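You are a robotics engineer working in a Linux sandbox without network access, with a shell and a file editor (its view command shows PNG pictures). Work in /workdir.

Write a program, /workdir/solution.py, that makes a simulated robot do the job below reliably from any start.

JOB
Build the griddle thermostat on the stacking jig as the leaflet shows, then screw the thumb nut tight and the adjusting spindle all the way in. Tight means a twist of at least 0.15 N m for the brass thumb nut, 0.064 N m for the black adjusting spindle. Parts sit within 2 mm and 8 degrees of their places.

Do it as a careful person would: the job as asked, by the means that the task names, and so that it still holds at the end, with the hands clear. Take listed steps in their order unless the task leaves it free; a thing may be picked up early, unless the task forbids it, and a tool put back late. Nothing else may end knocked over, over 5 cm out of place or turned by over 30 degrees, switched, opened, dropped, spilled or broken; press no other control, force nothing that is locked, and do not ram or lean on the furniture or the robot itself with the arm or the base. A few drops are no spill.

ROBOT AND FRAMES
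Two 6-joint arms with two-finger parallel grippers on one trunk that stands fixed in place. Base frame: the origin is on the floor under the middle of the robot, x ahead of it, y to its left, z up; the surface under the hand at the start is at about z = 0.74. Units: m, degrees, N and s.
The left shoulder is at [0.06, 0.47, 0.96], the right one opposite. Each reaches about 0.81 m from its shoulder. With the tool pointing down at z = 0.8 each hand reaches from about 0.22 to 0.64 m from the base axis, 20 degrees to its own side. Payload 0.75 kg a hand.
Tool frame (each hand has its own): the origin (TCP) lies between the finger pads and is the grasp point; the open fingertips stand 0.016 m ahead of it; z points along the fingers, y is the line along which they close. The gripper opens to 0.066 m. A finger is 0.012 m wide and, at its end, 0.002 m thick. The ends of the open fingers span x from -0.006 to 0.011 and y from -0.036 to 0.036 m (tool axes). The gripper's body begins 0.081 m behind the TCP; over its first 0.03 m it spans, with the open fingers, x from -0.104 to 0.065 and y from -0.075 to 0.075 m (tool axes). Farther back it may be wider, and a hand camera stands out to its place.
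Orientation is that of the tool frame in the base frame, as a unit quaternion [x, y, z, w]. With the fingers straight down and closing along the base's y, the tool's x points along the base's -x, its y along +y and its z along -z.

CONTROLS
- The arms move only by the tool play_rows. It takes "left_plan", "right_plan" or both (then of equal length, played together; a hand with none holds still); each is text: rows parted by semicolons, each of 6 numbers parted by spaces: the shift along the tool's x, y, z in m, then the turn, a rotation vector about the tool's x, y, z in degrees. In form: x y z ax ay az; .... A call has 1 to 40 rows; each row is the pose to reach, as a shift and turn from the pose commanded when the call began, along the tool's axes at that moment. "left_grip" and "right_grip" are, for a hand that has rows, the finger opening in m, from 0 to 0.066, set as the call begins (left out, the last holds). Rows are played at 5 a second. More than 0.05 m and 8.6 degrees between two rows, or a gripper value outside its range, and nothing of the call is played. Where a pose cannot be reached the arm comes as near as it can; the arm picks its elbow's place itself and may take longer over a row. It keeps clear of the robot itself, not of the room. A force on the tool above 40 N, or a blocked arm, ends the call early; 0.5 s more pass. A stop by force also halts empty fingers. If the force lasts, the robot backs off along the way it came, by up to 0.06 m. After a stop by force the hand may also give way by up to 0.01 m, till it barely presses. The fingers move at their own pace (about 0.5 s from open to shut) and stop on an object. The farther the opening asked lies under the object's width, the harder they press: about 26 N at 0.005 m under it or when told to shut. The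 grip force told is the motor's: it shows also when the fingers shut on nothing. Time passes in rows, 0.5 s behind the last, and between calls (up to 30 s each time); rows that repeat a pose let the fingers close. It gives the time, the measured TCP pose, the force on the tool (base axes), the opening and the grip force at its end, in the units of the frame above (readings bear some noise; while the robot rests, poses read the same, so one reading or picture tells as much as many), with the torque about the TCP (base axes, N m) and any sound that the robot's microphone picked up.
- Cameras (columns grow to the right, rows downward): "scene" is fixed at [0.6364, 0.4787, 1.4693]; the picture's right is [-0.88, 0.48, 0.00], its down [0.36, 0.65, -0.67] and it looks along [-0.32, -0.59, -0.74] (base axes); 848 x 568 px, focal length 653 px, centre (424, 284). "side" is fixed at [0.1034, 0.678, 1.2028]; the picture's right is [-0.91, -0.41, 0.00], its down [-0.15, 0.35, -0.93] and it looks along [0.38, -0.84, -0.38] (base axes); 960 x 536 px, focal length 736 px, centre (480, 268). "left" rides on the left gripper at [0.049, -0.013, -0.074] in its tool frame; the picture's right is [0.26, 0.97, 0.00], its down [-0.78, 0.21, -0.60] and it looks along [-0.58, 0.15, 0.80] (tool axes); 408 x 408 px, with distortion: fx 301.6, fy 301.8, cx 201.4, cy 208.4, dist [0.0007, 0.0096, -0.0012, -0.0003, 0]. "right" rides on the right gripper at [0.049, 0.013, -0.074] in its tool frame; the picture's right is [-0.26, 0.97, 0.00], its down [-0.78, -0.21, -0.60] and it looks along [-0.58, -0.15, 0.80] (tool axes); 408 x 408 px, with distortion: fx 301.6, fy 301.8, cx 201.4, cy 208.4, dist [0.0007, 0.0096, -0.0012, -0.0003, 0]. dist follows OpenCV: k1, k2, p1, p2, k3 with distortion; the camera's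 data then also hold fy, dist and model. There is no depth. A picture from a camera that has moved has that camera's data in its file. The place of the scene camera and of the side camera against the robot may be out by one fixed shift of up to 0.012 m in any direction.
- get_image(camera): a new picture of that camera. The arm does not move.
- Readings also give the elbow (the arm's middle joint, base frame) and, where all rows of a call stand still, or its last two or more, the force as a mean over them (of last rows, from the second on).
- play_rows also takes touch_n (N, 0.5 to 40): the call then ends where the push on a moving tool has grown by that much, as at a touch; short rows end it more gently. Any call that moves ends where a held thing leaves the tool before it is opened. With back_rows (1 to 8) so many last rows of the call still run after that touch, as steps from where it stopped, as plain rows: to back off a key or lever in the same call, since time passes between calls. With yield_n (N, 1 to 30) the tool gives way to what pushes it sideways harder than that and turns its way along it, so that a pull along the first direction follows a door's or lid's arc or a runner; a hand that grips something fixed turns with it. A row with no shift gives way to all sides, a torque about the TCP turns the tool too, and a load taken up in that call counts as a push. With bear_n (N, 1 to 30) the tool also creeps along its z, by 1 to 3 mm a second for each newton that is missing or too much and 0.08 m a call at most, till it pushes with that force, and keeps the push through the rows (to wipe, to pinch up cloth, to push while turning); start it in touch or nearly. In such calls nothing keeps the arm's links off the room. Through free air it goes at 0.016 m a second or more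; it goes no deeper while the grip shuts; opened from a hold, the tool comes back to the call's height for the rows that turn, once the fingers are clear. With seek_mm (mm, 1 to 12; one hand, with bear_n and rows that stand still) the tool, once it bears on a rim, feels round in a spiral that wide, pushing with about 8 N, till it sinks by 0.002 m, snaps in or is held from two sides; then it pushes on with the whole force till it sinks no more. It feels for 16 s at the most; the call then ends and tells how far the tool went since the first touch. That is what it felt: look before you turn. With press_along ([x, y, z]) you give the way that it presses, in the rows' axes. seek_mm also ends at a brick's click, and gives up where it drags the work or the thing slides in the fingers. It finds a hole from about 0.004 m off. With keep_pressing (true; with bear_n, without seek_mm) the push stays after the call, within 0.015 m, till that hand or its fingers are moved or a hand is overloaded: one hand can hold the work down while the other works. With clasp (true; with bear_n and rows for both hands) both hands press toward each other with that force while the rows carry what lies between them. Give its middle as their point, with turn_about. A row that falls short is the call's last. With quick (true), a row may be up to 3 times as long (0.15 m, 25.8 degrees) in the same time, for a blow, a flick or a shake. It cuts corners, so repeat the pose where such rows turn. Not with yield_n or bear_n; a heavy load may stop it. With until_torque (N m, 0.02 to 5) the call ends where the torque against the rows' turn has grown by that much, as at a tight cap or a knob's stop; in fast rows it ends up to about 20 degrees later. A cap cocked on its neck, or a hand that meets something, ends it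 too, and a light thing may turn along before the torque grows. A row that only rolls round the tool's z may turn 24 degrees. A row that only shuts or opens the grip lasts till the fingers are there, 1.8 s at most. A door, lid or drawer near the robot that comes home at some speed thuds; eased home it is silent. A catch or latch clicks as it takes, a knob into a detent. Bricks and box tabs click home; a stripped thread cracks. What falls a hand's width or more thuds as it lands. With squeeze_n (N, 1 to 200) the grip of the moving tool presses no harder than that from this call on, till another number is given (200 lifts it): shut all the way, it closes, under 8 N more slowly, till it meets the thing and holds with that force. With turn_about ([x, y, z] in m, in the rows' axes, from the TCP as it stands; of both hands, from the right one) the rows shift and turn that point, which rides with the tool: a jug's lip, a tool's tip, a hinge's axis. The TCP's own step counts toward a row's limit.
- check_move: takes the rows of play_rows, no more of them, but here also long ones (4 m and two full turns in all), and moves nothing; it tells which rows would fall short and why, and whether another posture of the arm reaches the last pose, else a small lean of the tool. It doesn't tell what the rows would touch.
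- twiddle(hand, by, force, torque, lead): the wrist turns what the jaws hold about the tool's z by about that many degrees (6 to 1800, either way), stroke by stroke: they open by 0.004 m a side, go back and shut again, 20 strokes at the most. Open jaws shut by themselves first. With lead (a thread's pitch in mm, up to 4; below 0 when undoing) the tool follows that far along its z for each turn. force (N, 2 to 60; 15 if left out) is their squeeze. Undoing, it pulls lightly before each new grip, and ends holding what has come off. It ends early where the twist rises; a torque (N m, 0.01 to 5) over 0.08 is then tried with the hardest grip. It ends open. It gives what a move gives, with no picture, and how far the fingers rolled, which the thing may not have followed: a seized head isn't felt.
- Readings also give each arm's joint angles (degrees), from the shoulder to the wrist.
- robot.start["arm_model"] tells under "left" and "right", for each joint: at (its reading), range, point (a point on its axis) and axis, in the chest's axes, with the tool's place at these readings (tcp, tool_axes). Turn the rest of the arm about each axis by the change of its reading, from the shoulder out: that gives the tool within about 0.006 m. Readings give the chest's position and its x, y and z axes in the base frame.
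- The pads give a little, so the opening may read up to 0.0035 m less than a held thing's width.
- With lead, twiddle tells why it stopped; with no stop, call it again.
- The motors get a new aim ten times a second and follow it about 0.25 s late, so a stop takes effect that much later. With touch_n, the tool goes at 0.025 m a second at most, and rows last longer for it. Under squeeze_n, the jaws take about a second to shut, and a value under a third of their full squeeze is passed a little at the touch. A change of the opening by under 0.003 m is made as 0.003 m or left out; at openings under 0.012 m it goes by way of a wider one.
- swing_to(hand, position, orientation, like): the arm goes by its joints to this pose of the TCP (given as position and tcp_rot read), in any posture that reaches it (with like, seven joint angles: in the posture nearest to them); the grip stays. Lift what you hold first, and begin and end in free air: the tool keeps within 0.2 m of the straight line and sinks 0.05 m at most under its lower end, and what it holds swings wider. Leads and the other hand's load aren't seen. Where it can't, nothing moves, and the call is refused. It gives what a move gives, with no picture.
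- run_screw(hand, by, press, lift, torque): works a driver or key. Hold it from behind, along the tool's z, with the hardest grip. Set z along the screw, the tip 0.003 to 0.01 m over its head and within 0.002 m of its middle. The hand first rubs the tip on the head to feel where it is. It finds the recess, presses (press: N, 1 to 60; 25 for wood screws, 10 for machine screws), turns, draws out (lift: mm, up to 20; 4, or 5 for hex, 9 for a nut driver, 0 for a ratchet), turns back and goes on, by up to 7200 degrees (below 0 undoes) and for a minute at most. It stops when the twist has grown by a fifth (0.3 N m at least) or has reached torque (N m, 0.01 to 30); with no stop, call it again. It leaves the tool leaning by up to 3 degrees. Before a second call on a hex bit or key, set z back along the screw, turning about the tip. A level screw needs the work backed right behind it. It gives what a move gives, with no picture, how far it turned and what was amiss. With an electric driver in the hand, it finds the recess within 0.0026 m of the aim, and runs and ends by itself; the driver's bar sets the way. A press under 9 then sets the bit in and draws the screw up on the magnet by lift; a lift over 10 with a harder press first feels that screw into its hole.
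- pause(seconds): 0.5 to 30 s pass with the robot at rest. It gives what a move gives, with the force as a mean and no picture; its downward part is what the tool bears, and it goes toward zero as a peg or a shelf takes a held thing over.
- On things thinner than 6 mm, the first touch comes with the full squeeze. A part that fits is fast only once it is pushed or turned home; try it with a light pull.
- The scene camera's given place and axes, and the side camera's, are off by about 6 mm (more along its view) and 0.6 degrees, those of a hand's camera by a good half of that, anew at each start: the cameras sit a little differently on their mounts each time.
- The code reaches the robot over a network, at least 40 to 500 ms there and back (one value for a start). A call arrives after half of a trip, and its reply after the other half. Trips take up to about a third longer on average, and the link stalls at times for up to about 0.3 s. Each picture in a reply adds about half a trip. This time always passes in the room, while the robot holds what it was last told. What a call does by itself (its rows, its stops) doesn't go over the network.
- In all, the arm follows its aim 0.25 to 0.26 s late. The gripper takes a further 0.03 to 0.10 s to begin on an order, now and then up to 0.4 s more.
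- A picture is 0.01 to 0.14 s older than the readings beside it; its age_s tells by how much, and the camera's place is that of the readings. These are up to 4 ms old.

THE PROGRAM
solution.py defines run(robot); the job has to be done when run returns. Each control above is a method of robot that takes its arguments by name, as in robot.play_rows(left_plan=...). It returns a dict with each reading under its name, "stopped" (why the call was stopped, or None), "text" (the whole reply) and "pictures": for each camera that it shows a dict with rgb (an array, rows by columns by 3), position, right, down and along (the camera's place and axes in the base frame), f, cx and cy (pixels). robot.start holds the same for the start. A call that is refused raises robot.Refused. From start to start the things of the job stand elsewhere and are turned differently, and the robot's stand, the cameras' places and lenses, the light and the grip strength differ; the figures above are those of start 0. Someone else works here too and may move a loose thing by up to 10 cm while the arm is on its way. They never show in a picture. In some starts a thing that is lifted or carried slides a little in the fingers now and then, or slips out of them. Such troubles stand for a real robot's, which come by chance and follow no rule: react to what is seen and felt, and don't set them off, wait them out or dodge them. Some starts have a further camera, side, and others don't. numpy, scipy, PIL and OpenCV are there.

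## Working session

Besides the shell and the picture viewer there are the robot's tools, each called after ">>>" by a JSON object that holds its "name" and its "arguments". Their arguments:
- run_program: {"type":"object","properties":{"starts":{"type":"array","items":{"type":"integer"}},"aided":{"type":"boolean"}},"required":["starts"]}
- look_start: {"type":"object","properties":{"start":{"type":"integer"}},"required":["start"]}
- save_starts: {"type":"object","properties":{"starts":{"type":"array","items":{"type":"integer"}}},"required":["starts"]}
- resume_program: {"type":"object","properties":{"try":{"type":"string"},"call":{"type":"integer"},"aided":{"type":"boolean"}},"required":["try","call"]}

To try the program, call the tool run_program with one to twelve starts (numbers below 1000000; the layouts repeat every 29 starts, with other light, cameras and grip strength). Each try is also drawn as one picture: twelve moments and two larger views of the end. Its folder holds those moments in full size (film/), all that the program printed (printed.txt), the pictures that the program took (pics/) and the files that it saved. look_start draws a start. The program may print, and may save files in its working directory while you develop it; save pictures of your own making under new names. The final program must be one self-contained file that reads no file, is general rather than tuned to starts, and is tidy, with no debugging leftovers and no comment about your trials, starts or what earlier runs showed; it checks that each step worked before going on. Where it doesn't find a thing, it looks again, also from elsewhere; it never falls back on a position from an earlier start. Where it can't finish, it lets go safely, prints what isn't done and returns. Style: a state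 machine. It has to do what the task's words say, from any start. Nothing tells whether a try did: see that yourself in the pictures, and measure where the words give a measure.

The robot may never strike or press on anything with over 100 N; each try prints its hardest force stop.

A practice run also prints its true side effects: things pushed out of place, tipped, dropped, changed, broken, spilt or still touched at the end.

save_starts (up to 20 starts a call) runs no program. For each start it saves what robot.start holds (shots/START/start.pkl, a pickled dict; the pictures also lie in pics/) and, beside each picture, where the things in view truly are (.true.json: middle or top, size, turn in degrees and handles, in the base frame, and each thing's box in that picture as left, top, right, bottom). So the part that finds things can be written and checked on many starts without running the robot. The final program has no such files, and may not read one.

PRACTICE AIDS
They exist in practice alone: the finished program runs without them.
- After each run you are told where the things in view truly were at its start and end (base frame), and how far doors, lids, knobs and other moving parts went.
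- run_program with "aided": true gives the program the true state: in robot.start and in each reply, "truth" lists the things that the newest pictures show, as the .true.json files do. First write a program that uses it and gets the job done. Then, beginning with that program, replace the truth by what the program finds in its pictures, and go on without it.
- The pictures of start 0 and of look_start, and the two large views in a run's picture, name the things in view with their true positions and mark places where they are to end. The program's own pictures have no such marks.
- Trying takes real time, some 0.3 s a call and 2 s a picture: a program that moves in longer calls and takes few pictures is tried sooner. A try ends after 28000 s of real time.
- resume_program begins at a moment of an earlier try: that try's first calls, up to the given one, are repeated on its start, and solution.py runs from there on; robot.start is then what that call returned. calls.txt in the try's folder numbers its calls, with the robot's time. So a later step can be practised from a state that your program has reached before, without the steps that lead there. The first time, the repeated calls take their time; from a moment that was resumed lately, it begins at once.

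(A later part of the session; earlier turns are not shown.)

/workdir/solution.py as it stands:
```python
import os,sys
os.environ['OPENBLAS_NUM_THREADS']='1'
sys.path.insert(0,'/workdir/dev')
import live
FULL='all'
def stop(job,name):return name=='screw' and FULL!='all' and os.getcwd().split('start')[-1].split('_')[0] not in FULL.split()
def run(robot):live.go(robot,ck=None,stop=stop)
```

```bash
cd /workdir && wc -l src/*.py dev/*.py && cat build.py && cat dev/wrap.py && cat dev/live.py
```

```text
   110 src/a_base.py
   172 src/b_shape.py
   138 src/c_view.py
    83 src/d_things.py
   217 src/e_belief.py
   220 src/f_arm.py
   364 src/g_plan.py
   299 src/h_search.py
   285 src/i_bench.py
   473 src/j_job.py
    36 dev/arm.py
   110 dev/ba.py
    23 dev/ba2.py
    20 dev/ba3.py
    14 dev/ck.py
    29 dev/fing.py
    58 dev/fing2.py
    56 dev/geo.py
   159 dev/harness.py
    26 dev/kf.py
    25 dev/kf2.py
    46 dev/kin.py
    28 dev/lay.py
    27 dev/leaf.py
    38 dev/lib.py
    99 dev/live.py
    12 dev/lk.py
    21 dev/plot.py
    15 dev/show.py
    33 dev/sid.py
    23 dev/sid2.py
    13 dev/sv.py
    16 dev/t1.py
    13 dev/t10.py
     7 dev/t11.py
     5 dev/t12.py
    19 dev/t13.py
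    14 dev/t14.py
    20 dev/t15.py
    13 dev/t16.py
    11 dev/t17.py
    32 dev/t18.py
    15 dev/t19.py
    18 dev/t2.py
    17 dev/t20.py
    32 dev/t21.py
    17 dev/t22.py
     7 dev/t23.py
     5 dev/t24.py
    10 dev/t25.py
    27 dev/t26.py
     9 dev/t27.py
     9 dev/t28.py
    13 dev/t29.py
     8 dev/t3.py
    15 dev/t30.py
    31 dev/t31.py
    15 dev/t32.py
    10 dev/t4.py
     8 dev/t5.py
    14 dev/t6.py
    16 dev/t7.py
    10 dev/t8.py
     9 dev/t9.py
    10 dev/wrap.py
  3747 total
import glob
parts=[open(f).read().strip('\n') for f in sorted(glob.glob('/workdir/src/*.py'))]
open('/workdir/solution.py','w').write('\n\n\n'.join(parts)+'\n')
"""wrap.py 'full starts' [ck] -> dev solution.py; starts not listed stop before screwing"""
import sys
open('/workdir/solution.py','w').write('''import os,sys
os.environ['OPENBLAS_NUM_THREADS']='1'
sys.path.insert(0,'/workdir/dev')
import live
FULL=%r
def stop(job,name):return name=='screw' and FULL!='all' and os.getcwd().split('start')[-1].split('_')[0] not in FULL.split()
def run(robot):live.go(robot,ck=%r,stop=stop)
'''%(sys.argv[1],sys.argv[2] if len(sys.argv)>2 else None))
"""dev wrapper: logging + checkpoints around src"""
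import lib
from lib import *
import io,traceback,resource
class Rob:
    def __init__(s,r):s.r=r;s.start=r.start;s.n=0;s.Refused=r.Refused;s.truth={};s.t=0;s.pic=None
    def __getattr__(s,k):
        if k.startswith('__'):raise AttributeError(k)
        f=getattr(s.r,k)
        def g(**kw):
            o=f(**kw);s.n+=1;s.last=o;s.t=o.get('t',s.t)
            if k=='get_image':s.truth=o.get('truth') or []
            else:
                x=[l for l in o['text'].split('\n') if l.strip() and(':' not in l or l.split(':')[0].split('_')[0].split(' ')[0] not in('t','left','right','chest'))]
                if x or o['stopped']:L('   !! n%d'%s.n,o['stopped'],x)
            return o
        return g
LOG=None;R=None;NL=[0]
def L(*a):
    if LOG is None:return
    if LOG.tell()>3e6:os._exit(1)
    print(*a,file=LOG,flush=True)
lib.print=L
def V(d):return '['+' '.join('%.1f'%x for x in d)+']'
def wrap_(cls,name,f):
    o=getattr(cls,name);setattr(cls,name,lambda s,*a,**k:f(o,s,*a,**k))
JOB=[None]
def observe(o,s,view,arm):
    T0=arm.camera;p=JOB[0].part;P0=p.own if p else None;m=o(s,view,arm)
    if JOB[0].cur not in('survey_fixtures','survey_parts','judge'):
        L('    look',NL[0],arm.name[0],'cam',V(gap(arm.camera,T0)*U6),'part',V(gap(p.own,P0)*U6) if p else '',' '.join('%s%s %.2f'%('*'*(t is p),t.kind[:5],x) for t,x in m.items() if t is p or x<.35))
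    pickle.dump((NL[0],JOB[0].cur,cv2.imencode('.jpg',view.rgb,[1,93])[1],view.T,view.f,view.c,[(t.kind,t.T) for t in s.things],arm.name,arm.tool,arm.opening),LOOKS);LOOKS.flush();NL[0]+=1
    return m
wrap_(Belief,'observe',observe)
def glide(o,s,T,*a,**k):
    o(s,T,*a,**k);r=s.reply;L('    glide n%d'%R.n,s.name[0],'err',V(gap(s.tool,T)*U6),'F',V(r[s.name+'_ft_force']),'op %.1f'%(s.opening*1e3),'ease %.0f'%s.ease(T))
wrap_(Arm,'glide',glide)
def dip(o,s,mouth):
    n=R.n;ok=o(s,mouth);L('    dip',ok,'trims',R.n-n-1,V((apply(s.part.T,s.steps[0].lead)-mouth)*1e3),'F',V(s.arm.reply[s.arm.name+'_ft_force']));return ok
wrap_(Job,'dip',dip)
def find(o,s,kinds,shots,*a,**k):
    t0=time.process_time();F=o(s,kinds,shots,*a,**k)
    L('   find',len(kinds),'in',len(shots),':','; '.join('%s %s y%.0f t%.0f'%(t.kind,V(apply(t.T,t.shape.centre)*1e3),yaw_of(t.T)/DEG,tilt_of(t.T)/DEG) for t in F),'%.1fs'%(time.process_time()-t0));return F
wrap_(Bench,'find',find)
def finds(o,s,*a):
    F=o(s,*a)
    if JOB[0].cur=='locate':L('     finds',' | '.join('%s y%.0f t%.0f c%.2f e%.2f w%.2f'%(V(apply(f.T,s.shape.centre)*1e3),yaw_of(f.T)/DEG,tilt_of(f.T)/DEG,f.colour,f.edges,f.worth) for f in F[:3]))
    return F
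wrap_(Search,'finds',finds)
def presence(o,s,*a):
    r=o(s,*a);L('     presence %.2f'%r);return r
wrap_(Bench,'presence',presence)
TQ=['']
def play(o,s,aims,grip=None,**k):
    try:o(s,aims,grip,**k)
    finally:
        j=JOB[0]
        if j.cur=='stroke' and grip==0:
            r=s.reply;F=np.array(r[s.name+'_ft_force']);M=np.array(r[s.name+'_torque'])+cross(s.tool[:3,3]-j.part.T[:3,3],F)
            TQ[0]='F%s Mz %.3f grip %.1f op %.1f'%(V(F),M[2],r[s.name+'_gripper_force'],s.opening*1e3)
wrap_(Arm,'play',play)
SH={id(v):k for k,v in SHAPES.items()}
class Pk(pickle.Pickler):
    def persistent_id(s,o):
        if isinstance(o,Rob):return 'robot'
        if o is getattr(R,'Refused',1):return 'refused'
        if isinstance(o,Shape):return SH.get(id(o))
        if isinstance(o,Step):return 'step%d'%STEPS.index(o)
class Un(pickle.Unpickler):
    def persistent_load(s,k):return R if k=='robot' else getattr(R,'Refused',Stuck) if k=='refused' else STEPS[int(k[4:])] if k[:4]=='step' else SHAPES[k]
def enter(o,s,state):
    s.cur=state.__name__;p=s.part
    if s.cur not in('stroke','judge','next_step'):L('== %s n%d t%.0f cpu%.0f'%(s.cur,R.n,R.t,time.process_time()),s.steps[0].kind if s.steps else '',p.kind if p else '')
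    if s.cur in('choose','thread','screw','hand_over','pick','check'):
        for a in s.arms:a.reply={k:v for k,v in a.reply.items() if k!='pictures'}
        with open('ck%d_%s.pkl'%(R.n,s.cur),'wb') as f:Pk(f).dump((s,NL[0]))
    nxt=o(s,state);c=s.carry
    if s.cur=='judge':L('   STROKE n%d turns %.2f h %.2f gently %d'%(R.n,s.turns,s.height_of_part()*1e3,s.gently),TQ[0]) if s.part else 0
    if s.cur=='check':L('CHECK',p.kind,V(gap(p.T,s.seat(s.steps[0]))*U6),nxt.__name__)
    if s.cur=='survey_fixtures':L('   shifts',[V(a.shift*1e3) for a in s.arms],'bases',[V((a.base[:3,3]-a.shoulder)*1e3) for a in s.arms])
    if s.cur in('plan','route') and c:
        g=c.grip.T;L('   carry',c.route,c.arm.name,'score %.1f'%c.score,'tip',V(apply(g,TIP)*1e3),'z',np.round(g[:3,2],2),'w%.0f'%(c.grip.width*1e3),'to',V(c.to[:3,3]*1e3),'y%.0f'%(yaw_of(c.to)/DEG))
    return nxt
wrap_(Job,'enter',enter)
def go(robot,ck=None,stop=None):
    global LOG,R,LOOKS
    LOG=open('log.txt','w');LOOKS=open('looks.pkl','wb');R=Rob(robot)
    if ck:
        job,NL[0]=Un(open(ck,'rb')).load();R.n=int(os.path.basename(ck)[2:].split('_')[0])
        for a in job.arms:a.read(robot.start)
        first=job.cur;job.start=getattr(job,first)
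    else:job=Job(R)
    JOB[0]=job
    if stop:
        e=Job.enter
        Job.enter=lambda s,st:None if stop(s,st.__name__) else e(s,st)
    try:job.run()
    except Exception:L(traceback.format_exc());print(traceback.format_exc()[-300:])
    print('left',[s.kind for s in job.steps],'n',R.n,'cpu %.0f'%time.process_time(),'MB',resource.getrusage(0).ru_maxrss>>10,'repeats',{'%d%s'%(11-k[0],k[1]):v for k,v in job.visits.items() if v>1 and k[1] not in('choose','judge','plan','locate')})
```

```bash
cd /workdir && cat src/j_job.py
```

```text
# ---------------------------------------------------------------- the job

class Step:
    """One step of the leaflet. In mm on the jig: the part's seat, the mouth it must find, and the highest thing under it."""

    def __init__(self, kind, seat, mouth, top=44, along=0, lead=0):
        self.kind, self.seat, self.mouth, self.top = kind, seat * MM, mouth * MM, top * MM
        self.along, self.lead = along * MM, np.array([lead * MM, 0, 0])


class Thread:
    """How a part is screwed: its height when home and the fingertips' height on it (mm), squeeze (N) and twist (N m)."""

    def __init__(self, home, hold, squeeze, twist):
        self.home, self.hold, self.squeeze, self.twist, self.pitch = home * MM, hold, squeeze, twist, MM


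STEPS = (Step('bracket', 0, 5.6, 25.5, lead=-22), Step('bimetal', 2.5, 44), Step('tube', 3.7, 44),
         Step('ring', 3.7, 29.7), Step('brass', 11.7, 29.7), Step('ring', 12.8, 29.7), Step('copper', 20.8, 29.7),
         Step('ring', 21.9, 29.7), Step('bridge', 30.1, 44), Step('nut', 38.6, 44),
         Step('spindle', 31, 41.7, 41.7, along=44))
THREADS = {'nut': Thread(32.6, 6.5, 28, 0.2), 'spindle': Thread(24.6, 28.5, 12, 0.1)}
JIG_ROOM = Block((-44, 76), (-27, 27), (0, 80), None)


class Job:
    """The state machine. Each state is a method that gives the next state."""

    def __init__(self, robot):
        self.bench, self.refused = Bench(robot), robot.Refused
        self.belief, self.things, self.arms = self.bench.belief, self.bench.things, self.bench.arms
        self.steps, self.visits, self.shunned, self.passed, self.fumbles = list(STEPS), {}, [], [], 0
        self.part = self.carry = self.arm = None
        self.stalled = False

    def run(self):
        state = self.start
        while state:
            key = len(self.steps), state.__name__
            self.visits[key] = self.visits.get(key, 0) + 1
            if self.visits[key] > PATIENCE.get(state.__name__, 10):
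                state = self.give_up
            try:
                state = self.enter(state)
            except (Stuck, self.refused) as trouble:
                print('%s: %s' % (state.__name__, trouble))
                state = {self.give_up: self.finish, self.finish: None}.get(state, self.recover)

    def enter(self, state):
        return state()

    # What the states go by.

    def loose(self):
        return [t for t in self.things if not t.fixed]

    def step_of(self, part):
        return next(s for s in self.steps if s.kind == part.kind)

    def seat(self, step, height=None):
        """The pose of a step's part on the stack, on its seat or at another height."""
        jig = self.bench.known('jig')[0].T
        brackets = [t.T for t in self.bench.known('bracket') if t.fixed]
        base = brackets[0] if brackets else jig
        guides = apply(jig, [0.026, 0, 0]) - base[:3, 3]
        yaw = np.arctan2(guides[1], guides[0]) if step.kind in STRIPS[:3] else yaw_of(base)
        T = pose([*base[:2, 3], jig[2, 3]], rot_z(yaw)) @ pose([step.along, 0, step.seat if height is None else height])
        if step.kind == 'spindle':
            for bridge in (t for t in self.bench.known('bridge') if t.fixed):
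                T[:2, 3] = apply(bridge.T, [step.along, 0, 0])[:2]
        return T

    def tool_for(self, height):
        """The tool's pose that brings the held part to this height over the jig, turned as planned."""
        spin = pose(self.spin[:3, 3] * [1, 1, 0] + UP * self.spin[2, 3] * (self.spin[2, 2] < 0), self.spin[:3, :3])
        return self.seat(self.steps[0], height) @ spin @ inv(self.part.own)

    def height_of_part(self):
        """The height over the jig of the part's underside at its hole, whichever way up it is."""
        middle = self.part.shape.centre * UP if self.part.kind in TWO_ENDED else 0 * UP
        return apply(self.part.T, middle)[2] - middle[2] - self.bench.known('jig')[0].T[2, 3]

    def over_seat(self):
        """Whether the part is the next one of the stack and is at least on its way down to its seat."""
        step = self.steps[0]
        return (self.part.kind == step.kind and self.height_of_part() < step.top + 0.004
                and norm(self.part.T[:2, 3] - self.seat(step)[:2, 3]) < 0.005)

    def seated(self):
        part, step = self.part, self.steps[0]
        return (self.over_seat() and self.height_of_part() < step.seat + 3.5 * MM
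                and (part.T[2, 2] > 0.9 or part.kind in TWO_ENDED and part.T[2, 2] < -0.9)
                and (part.kind in ROUND or abs(gap(part.T, self.seat(step))[5]) < 7 * DEG))

    def gripping(self):
        return self.arm.opening > self.width - min(5 * MM, self.width / 2) or self.width < 3 * MM

    def watch(self):
        if not self.gripping() or self.bench.watch(self.part) < 0.25:
            raise Stuck('the %s is not in the hand as it should be' % self.part.kind)

    def take_hold(self, arm, width):
        """Shuts the jaws on the part, which they draw to their middle."""
        self.arm, self.width, self.misses = arm, width, 0
        arm.jaws(0, squeeze_n=200)
        own = inv(arm.tool) @ self.part.T
        own[1, 3] -= apply(own @ self.grip.T, TIP)[1] - TIP[1]
        self.belief.put(self.part, own, spread_of((1, 0.5, 1), (3, 4, 2)), holder=arm)

    def let_go(self, T, sigma):
        self.arm.jaws(self.width + RELEASE_PLAY)
        self.belief.put(self.part, T, sigma)
        self.bench.rise(self.arm)

    def tie_to_stack(self, height=None):
        """Takes the part to be on the stack, on its seat or at this height."""
        brackets = [t for t in self.bench.known('bracket') if t.fixed]
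        sigma = spread_of(0.3, (0.5, 0.5, 0.01 if self.part.kind in ROUND else 2))
        self.belief.put(self.part, self.seat(self.steps[0], height), sigma, on=(brackets or self.bench.known('jig'))[0])
        for bracket in brackets:
            self.belief.loosen(bracket, spread_of((0.3, 0.3, 0), (0, 0, 0.5)))

    def leave_on_stack(self):
        self.let_go(self.part.T, spread_of(1, 2))
        self.tie_to_stack()

    def set_down(self, place):
        arm, part = self.arm, self.part
        self.bench.travel(arm, self.bench.over(arm, place @ inv(part.own)))
        self.watch()
        for height in (12, 4, -1):
            arm.glide(shifted(place, UP * height * MM) @ inv(part.own), 0.004)
        self.let_go(shifted(place, (part.T[:3, 3] - place[:3, 3]) * [1, 1, 0]), spread_of((1, 1, 0.3), (0.5, 0.5, 2)))

    def close_in(self, arm, goal, away):
        """Brings the open hand to a pose that goes with the part's, looking on the way. False if it does not show."""
        for distance in (0.04, 0.014):
            arm.glide(shifted(goal(), away * distance))
            if self.bench.look(arm).get(self.part, 0) < 0.35:
                return False
        arm.glide(shifted(goal(), away * 0.004), 0.004)
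        for _ in range(3):
            arm.glide(shifted(goal(), away * -0.0003), 0.002)
            miss = gap(arm.tool, goal())[:3]
            if norm(cross(miss, away)) < 1.2 * MM and -1.5 * MM < miss @ away < 0.7 * MM:
                break
        return True

    # The states.

    def start(self):
        for arm in self.arms:
            arm.anchor(arm.q)
        return self.survey_fixtures

    def survey_fixtures(self):
        """Finds the jig, the holders and the leaflet, and learns from them how far the arms' readings are off."""
        bench = self.bench
        for thing in list(self.things):
            self.belief.drop(thing)
        self.shots = bench.sweep()
        if not bench.find_jig(self.shots):
            return self.survey_fixtures
        bench.calibrate(self.shots, afresh=True)
        bench.find(['leaflet'], self.shots, -1)
        bench.seek(['tray', 'rack'], self.shots, 0.35, 2)
        bench.gauge_stretch()
        bench.calibrate(self.shots, afresh=True)
        return self.survey_parts

    def survey_parts(self):
        bench = self.bench
        for part in self.loose():
            self.belief.drop(part)
        shots, self.shots = self.shots, []
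        if not shots:
            shots = bench.sweep()
            bench.calibrate(shots)
        for holder in bench.known('tray') + bench.known('rack'):
            more = [shot for view in ((5, 0), (25, 45)) for shot in bench.shoot(holder.T[:3, 3], 0.21, *view)]
            bench.calibrate(more)
            shots += more
        bench.seek([s.kind for s in self.steps], shots, 0.5, 5)
        bench.calibrate(shots, afresh=len(self.steps) == len(STEPS))
        return self.choose

    def choose(self):
        """Picks the part to move next: one that lies on the jig, or else the next step's."""
        if not self.steps:
            return self.finish
        jig, loose = self.bench.known('jig')[0], [t for t in self.loose() if t not in self.passed]
        wanted = [t for t in loose if t.kind == self.steps[0].kind]
        on_jig = [t for t in loose if JIG_ROOM.depth(apply(inv(jig.T) @ t.T, t.shape.P)).min() < 0]
        if not wanted:
            return self.survey_parts

        def crowding(part):
            return norm(apply(part.T, part.shape.P[::8])[:, None] - cloud_of(
                [t for t in self.things if t is not part], part.T[:3, 3], 1)[::3]).min()

        self.part = (on_jig or [max(wanted, key=crowding)])[0]
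        return self.locate

    def locate(self):
        self.part = self.bench.find_again(self.part)
        if not self.part:
            return self.survey_parts
        if not self.seated():
            return self.plan
        self.tie_to_stack(self.height_of_part() if self.part.kind in THREADS else None)
        return self.accept

    def plan(self):
        step = self.step_of(self.part)
        self.carry = plan_carry(self.arms, self.part, self.seat(step), self.things, step is self.steps[0], self.shunned)
        return self.pick if self.carry and self.fumbles < 3 else self.push

    def push(self):
        """Pushes a part that cannot be taken where it lies into the open."""
        push, self.fumbles = plan_push(self.arms, self.part, self.things), 0
        if push is None:
            return self.pick if self.carry else self.pass_over
        arm, start, end = push.arm, push.start @ push.grip.T, push.to @ push.grip.T
        self.bench.travel(arm, self.bench.over(arm, shifted(start, 0.03 * UP)), 0)
        for height in (0.03, 0.008):
            arm.glide(shifted(start, height * UP))
            self.bench.look(arm)
        for T in (start, end):
            arm.glide(T, 0.003)
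        self.belief.put(self.part, shifted(self.part.T, 0.8 * (end - start)[:3, 3]), spread_of(10, 20))
        self.bench.rise(arm)
        return self.locate

    def pass_over(self):
        """Leaves a part where it is for now."""
        self.passed.append(self.part)
        return self.choose

    def pick(self):
        arm, part, self.grip = self.carry.arm, self.part, self.carry.grip
        self.arm, self.source = arm, self.carry.start
        if part.kind in ROUND:
            self.belief.put(part, self.carry.start, spread_of((1, 1, 0.15), 0.2) if abs(part.T[2, 2]) > 0.999
                            else spread_of(1, 2))
        self.belief.loosen(part, spread_of((1.5, 1.5, 0), (0, 0, 2 * (abs(part.T[2, 2]) < 0.999 or part.kind not in ROUND))))
        self.bench.travel(arm, self.bench.over(arm, shifted(part.T @ self.grip.T, 0.04 * UP)), self.grip.width + PICK_PLAY)
        if not self.close_in(arm, lambda: part.T @ self.grip.T, UP):
            return self.locate
        self.shunned.append(self.grip)
        self.fumbles += 1
        self.take_hold(arm, self.grip.width)
        if self.gripping():
            arm.glide(shifted(arm.tool, 0.03 * UP), 0.006)
        self.watch()
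        self.shunned.pop()
        self.fumbles = 0
        return self.hand_over if self.carry.route == 'hand' else self.route

    def hand_over(self):
        """Passes the part to the other hand, which takes it from its upper side."""
        giver, taker, part, width = self.arm, self.bench.other(self.arm), self.part, self.width
        self.grip, air = plan_handover(taker, part, width, self.seat(self.step_of(part)), self.things)
        if self.grip is None:
            return self.route
        self.bench.travel(giver, air @ inv(part.own))
        self.watch()
        self.bench.swing(taker, part.T @ self.grip.T @ pose([0, 0, -0.07]), self.grip.width + PICK_PLAY)
        self.bench.look(taker)
        if not self.close_in(taker, lambda: part.T @ self.grip.T, -taker.tool[:3, 2]):
            taker.glide(taker.tool @ pose([0, 0, -0.06]))
            return self.hand_over
        self.take_hold(taker, self.grip.width)
        giver.jaws(width + PICK_PLAY)
        giver.glide(giver.tool @ pose([0, 0, -0.07]))
        self.bench.park(giver)
        self.watch()
        return self.route

    def route(self):
        """Decides, from how the part lies in the hand, whether it can go on the stack or must be laid down."""
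        step = self.step_of(self.part)
        direct = step is self.steps[0] and self.misses < 2
        self.carry = plan_placing(self.arms, self.part, self.width, self.seat(step), self.things, direct)
        if self.carry is None:
            return self.put_back
        self.spin = inv(self.seat(step)) @ self.carry.to
        return self.thread if self.carry.route == 'goal' else self.lay_down

    def lay_down(self):
        self.set_down(self.carry.to)
        return self.choose

    def put_back(self):
        self.shunned.append(self.grip)
        self.set_down(self.source)
        return self.choose

    def thread(self):
        """Brings the part over the stack and feels it onto the stud, the tube, the pin or into the boss."""
        arm, part, step = self.arm, self.part, self.steps[0]
        self.bench.travel(arm, self.bench.over(arm, self.tool_for(step.top + 0.025)))
        for height in (0.025, 0.008):
            arm.glide(self.tool_for(step.top + height))
            self.watch()
        for attempt in range(9):
            arm.glide(self.tool_for(step.mouth + 0.003 + 0.002 * (part.kind == 'bracket')), 0.004)
            self.watch()
            aside = 0.5 * MM * (attempt > 2) * rot_z(attempt * 2.4)[:, 0]
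            if self.dip(apply(self.seat(step, step.mouth), step.lead) + aside):
                return self.lower
        return self.back_off

    def back_off(self):
        """Lifts the part off the stack after a try that failed."""
        self.misses += 1
        self.bench.rise(self.arm)
        return self.route

    def dip(self, mouth):
        """Lines the part up by the finest joints and lowers it by the shoulder alone. True if it went past the mouth."""
        arm, part = self.arm, self.part
        lead = self.steps[0].lead + (2 * part.shape.centre if self.spin[2, 2] < 0 else 0)
        for trims_left in range(5, -1, -1):
            point = apply(part.T, lead)
            J = arm.effect(point)[:3, :6]
            third = max((2, 3, 4), key=lambda k: abs(np.linalg.det(J[:, [0, 1, k]])) * (0.2 if k == 2 else 1))
            J = J[:, [0, 1, third]]
            turn = np.linalg.solve(J, mouth - point)
            miss, height = (np.abs(turn) * norm(J.T))[::2], point[2] - mouth[2]
            if not trims_left or miss.max() < 0.45 * MM and height > 0.3 * MM:
                break
            q = arm.q.copy()
            q[[0, third]] += turn[::2] * (miss > 0.3 * MM)
            height += J[2, ::2] @ turn[::2]
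            if height < 0.8 * MM:
                q[1] += (2.5 * MM - height) / J[2, 1]
            arm.follow([q])
        q = arm.q.copy()
        q[1] -= (height + 4.5 * MM) / J[2, 1]
        arm.follow(np.linspace(arm.q, q, 5)[1:], rest=False)
        if apply(part.T, lead)[2] < mouth[2] - 1.7 * MM:
            self.watch()
        return apply(part.T, lead)[2] < mouth[2] - 1.7 * MM

    def lower(self):
        """Takes the part down to its seat, rocks it where it hangs, and lets go of it there or well on its way."""
        arm, step = self.arm, self.steps[0]
        target = step.seat + self.spin[2, 3] - (2 * self.part.shape.centre[2] if self.spin[2, 2] < 0 else 0)
        hangs = 0
        while hangs < 3 and self.height_of_part() > target + (1.2 + 1.5 * hangs) * MM:
            height = self.height_of_part()
            T = self.tool_for(max(height - 0.007, target - 0.0025))
            for yaw in (hangs, -hangs, 0) if hangs else (0,):
                arm.glide(turned_about(T, self.seat(step)[:3, 3], rot_z(1.5 * yaw * DEG)), 0.003, rest=False)
            if self.height_of_part() > max(height - 2 * MM, target + 1.2 * MM):
                hangs += 1
                self.watch()
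        self.watch()
        if self.height_of_part() > step.mouth - (7 if step.kind == 'spindle' else 2.5) * MM:
            return self.back_off
        self.leave_on_stack()
        return self.check

    def check(self):
        """Looks from two sides whether the part sits on the stack as it should. If not, it is sought."""
        arm, part = self.arm, self.part
        self.belief.loosen(part, spread_of((0.2, 0.2, 2.5), (3, 3, 0)))
        signs = [self.bench.presence(part, arm.view(), arm)]
        for turn in (30, -30):
            signs += [self.bench.presence(part, shot.view, arm)
                      for shot in self.bench.shoot(part.T[:3, 3], 0.15, 40, turn, arms=[arm])]
            if np.mean(signs[-2:]) > 0.4 and self.seated():
                return self.accept
        return self.locate

    def accept(self):
        """Counts the part to the stack, and goes on to the next step unless it is still to be screwed."""
        self.part.fixed, thread = True, THREADS.get(self.part.kind)
        if thread and not (self.stalled and self.height_of_part() < thread.home + 1.2 * MM):
            return self.screw
        self.steps.pop(0)
        self.part, self.passed, self.stalled = None, [], False
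        return self.choose

    def screw(self):
        """Brings the open hand round the nut or the spindle, at the start of its arc."""
        part, thread = self.part, THREADS[self.part.kind]
        self.strokes = Strokes(self.arms, part.kind, self.seat(self.steps[0], thread.home), thread.hold,
                               [t for t in self.things if t is not part])
        self.arm = arm = self.strokes.arm
        self.turns, self.heights, self.gently, self.stalled = 0.0, [], False, False
        self.bench.travel(arm, self.bench.over(arm, shifted(self.along_arc()[0], 0.04 * UP)), self.strokes.opening)
        return self.stroke if self.close_in(arm, lambda: self.along_arc()[0], UP) else self.check

    def along_arc(self, sink=0.0):
        return self.strokes.tools(self.seat(self.steps[0], self.height_of_part() - sink)[:3, 3])

    def stroke(self):
        """Turns the part by one arc and goes back with open jaws.

        A long stroke ends where the part resists. Near home the strokes are short and go on while the fingers slip,
        so that their squeeze sets the twist.
        """
        arm, part, thread = self.arm, self.part, THREADS[self.part.kind]
        short, self.gently = self.gently or self.height_of_part() < thread.home + 0.5 * MM, False
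        try:
            arm.follow(arm.path_through(self.along_arc(0.0015)[1:8 if short else None]), 0, wait=6, rest=False,
                       squeeze_n=thread.squeeze, **({} if short else {'until_torque': thread.twist}))
        except Stuck as stop:
            if 'torque' not in str(stop):
                raise
            self.gently = True
        tools = self.along_arc()
        here = np.abs(arm.joints_for(tools) - arm.q).sum(1).argmin()
        arm.follow(arm.path_through(tools[here::-1]), self.strokes.opening, wait=4, rest=False)
        turns = (self.strokes.arc[0] - self.strokes.arc[here]) / (2 * np.pi)
        self.turns += turns
        part.own = shifted(part.own, -UP * np.clip(self.height_of_part() - thread.home, 0, turns * thread.pitch))
        self.belief.loosen(part, spread_of((0.05, 0.05, 0.4), (0.2, 0.2, 0)))
        return self.judge

    def judge(self):
        """Looks how far down the part is, to tell when it no longer follows the fingers. The first turn doesn't count."""
        if self.bench.look(self.arm).get(self.part, 0) < 0.3:
            raise Stuck('the %s does not show' % self.part.kind)
        height = self.height_of_part()
        self.heights.append((self.turns, height))
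        idle = self.turns - max([1] + [turns for turns, was in self.heights if was > height + 0.35 * MM])
        self.gently |= idle > 0.85
        if idle < 1.35:
            return self.stroke
        self.stalled = True
        self.bench.rise(self.arm)
        return self.check

    def recover(self):
        """After a move that went wrong: goes on with the part if it is still held, or else looks for it."""
        part, arm = self.part, self.arm
        if part and part.holder:
            arm = self.arm = part.holder
            if self.gripping() and self.bench.watch(part) > 0.25:
                inside = self.over_seat() and self.height_of_part() < self.steps[0].mouth - 2.5 * MM
                return self.lower if inside else self.back_off
            if self.over_seat():
                self.leave_on_stack()
                return self.check
            self.let_go(part.T, spread_of(3, 10))
        elif part and part.fixed:
            arm.jaws(GRIPS[part.kind][0].width + PICK_PLAY)
        for arm in self.arms:
            self.bench.rise(arm)
        if part and part.fixed:
            return self.check
        return self.choose if self.bench.known('jig') else self.survey_fixtures

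    def give_up(self):
        """Says what is not done, and puts a part that is still in a hand back where it was taken."""
        print('Not done:', ', '.join(step.kind for step in self.steps))
        if self.part and self.part.holder:
            self.set_down(self.source)
        return self.finish

    def finish(self):
        for arm in self.arms:
            self.bench.park(arm)
        return None


PATIENCE = {'survey_fixtures': 3, 'survey_parts': 4, 'choose': 20, 'locate': 15, 'stroke': 150, 'judge': 150}


def run(robot):
    Job(robot).run()
```

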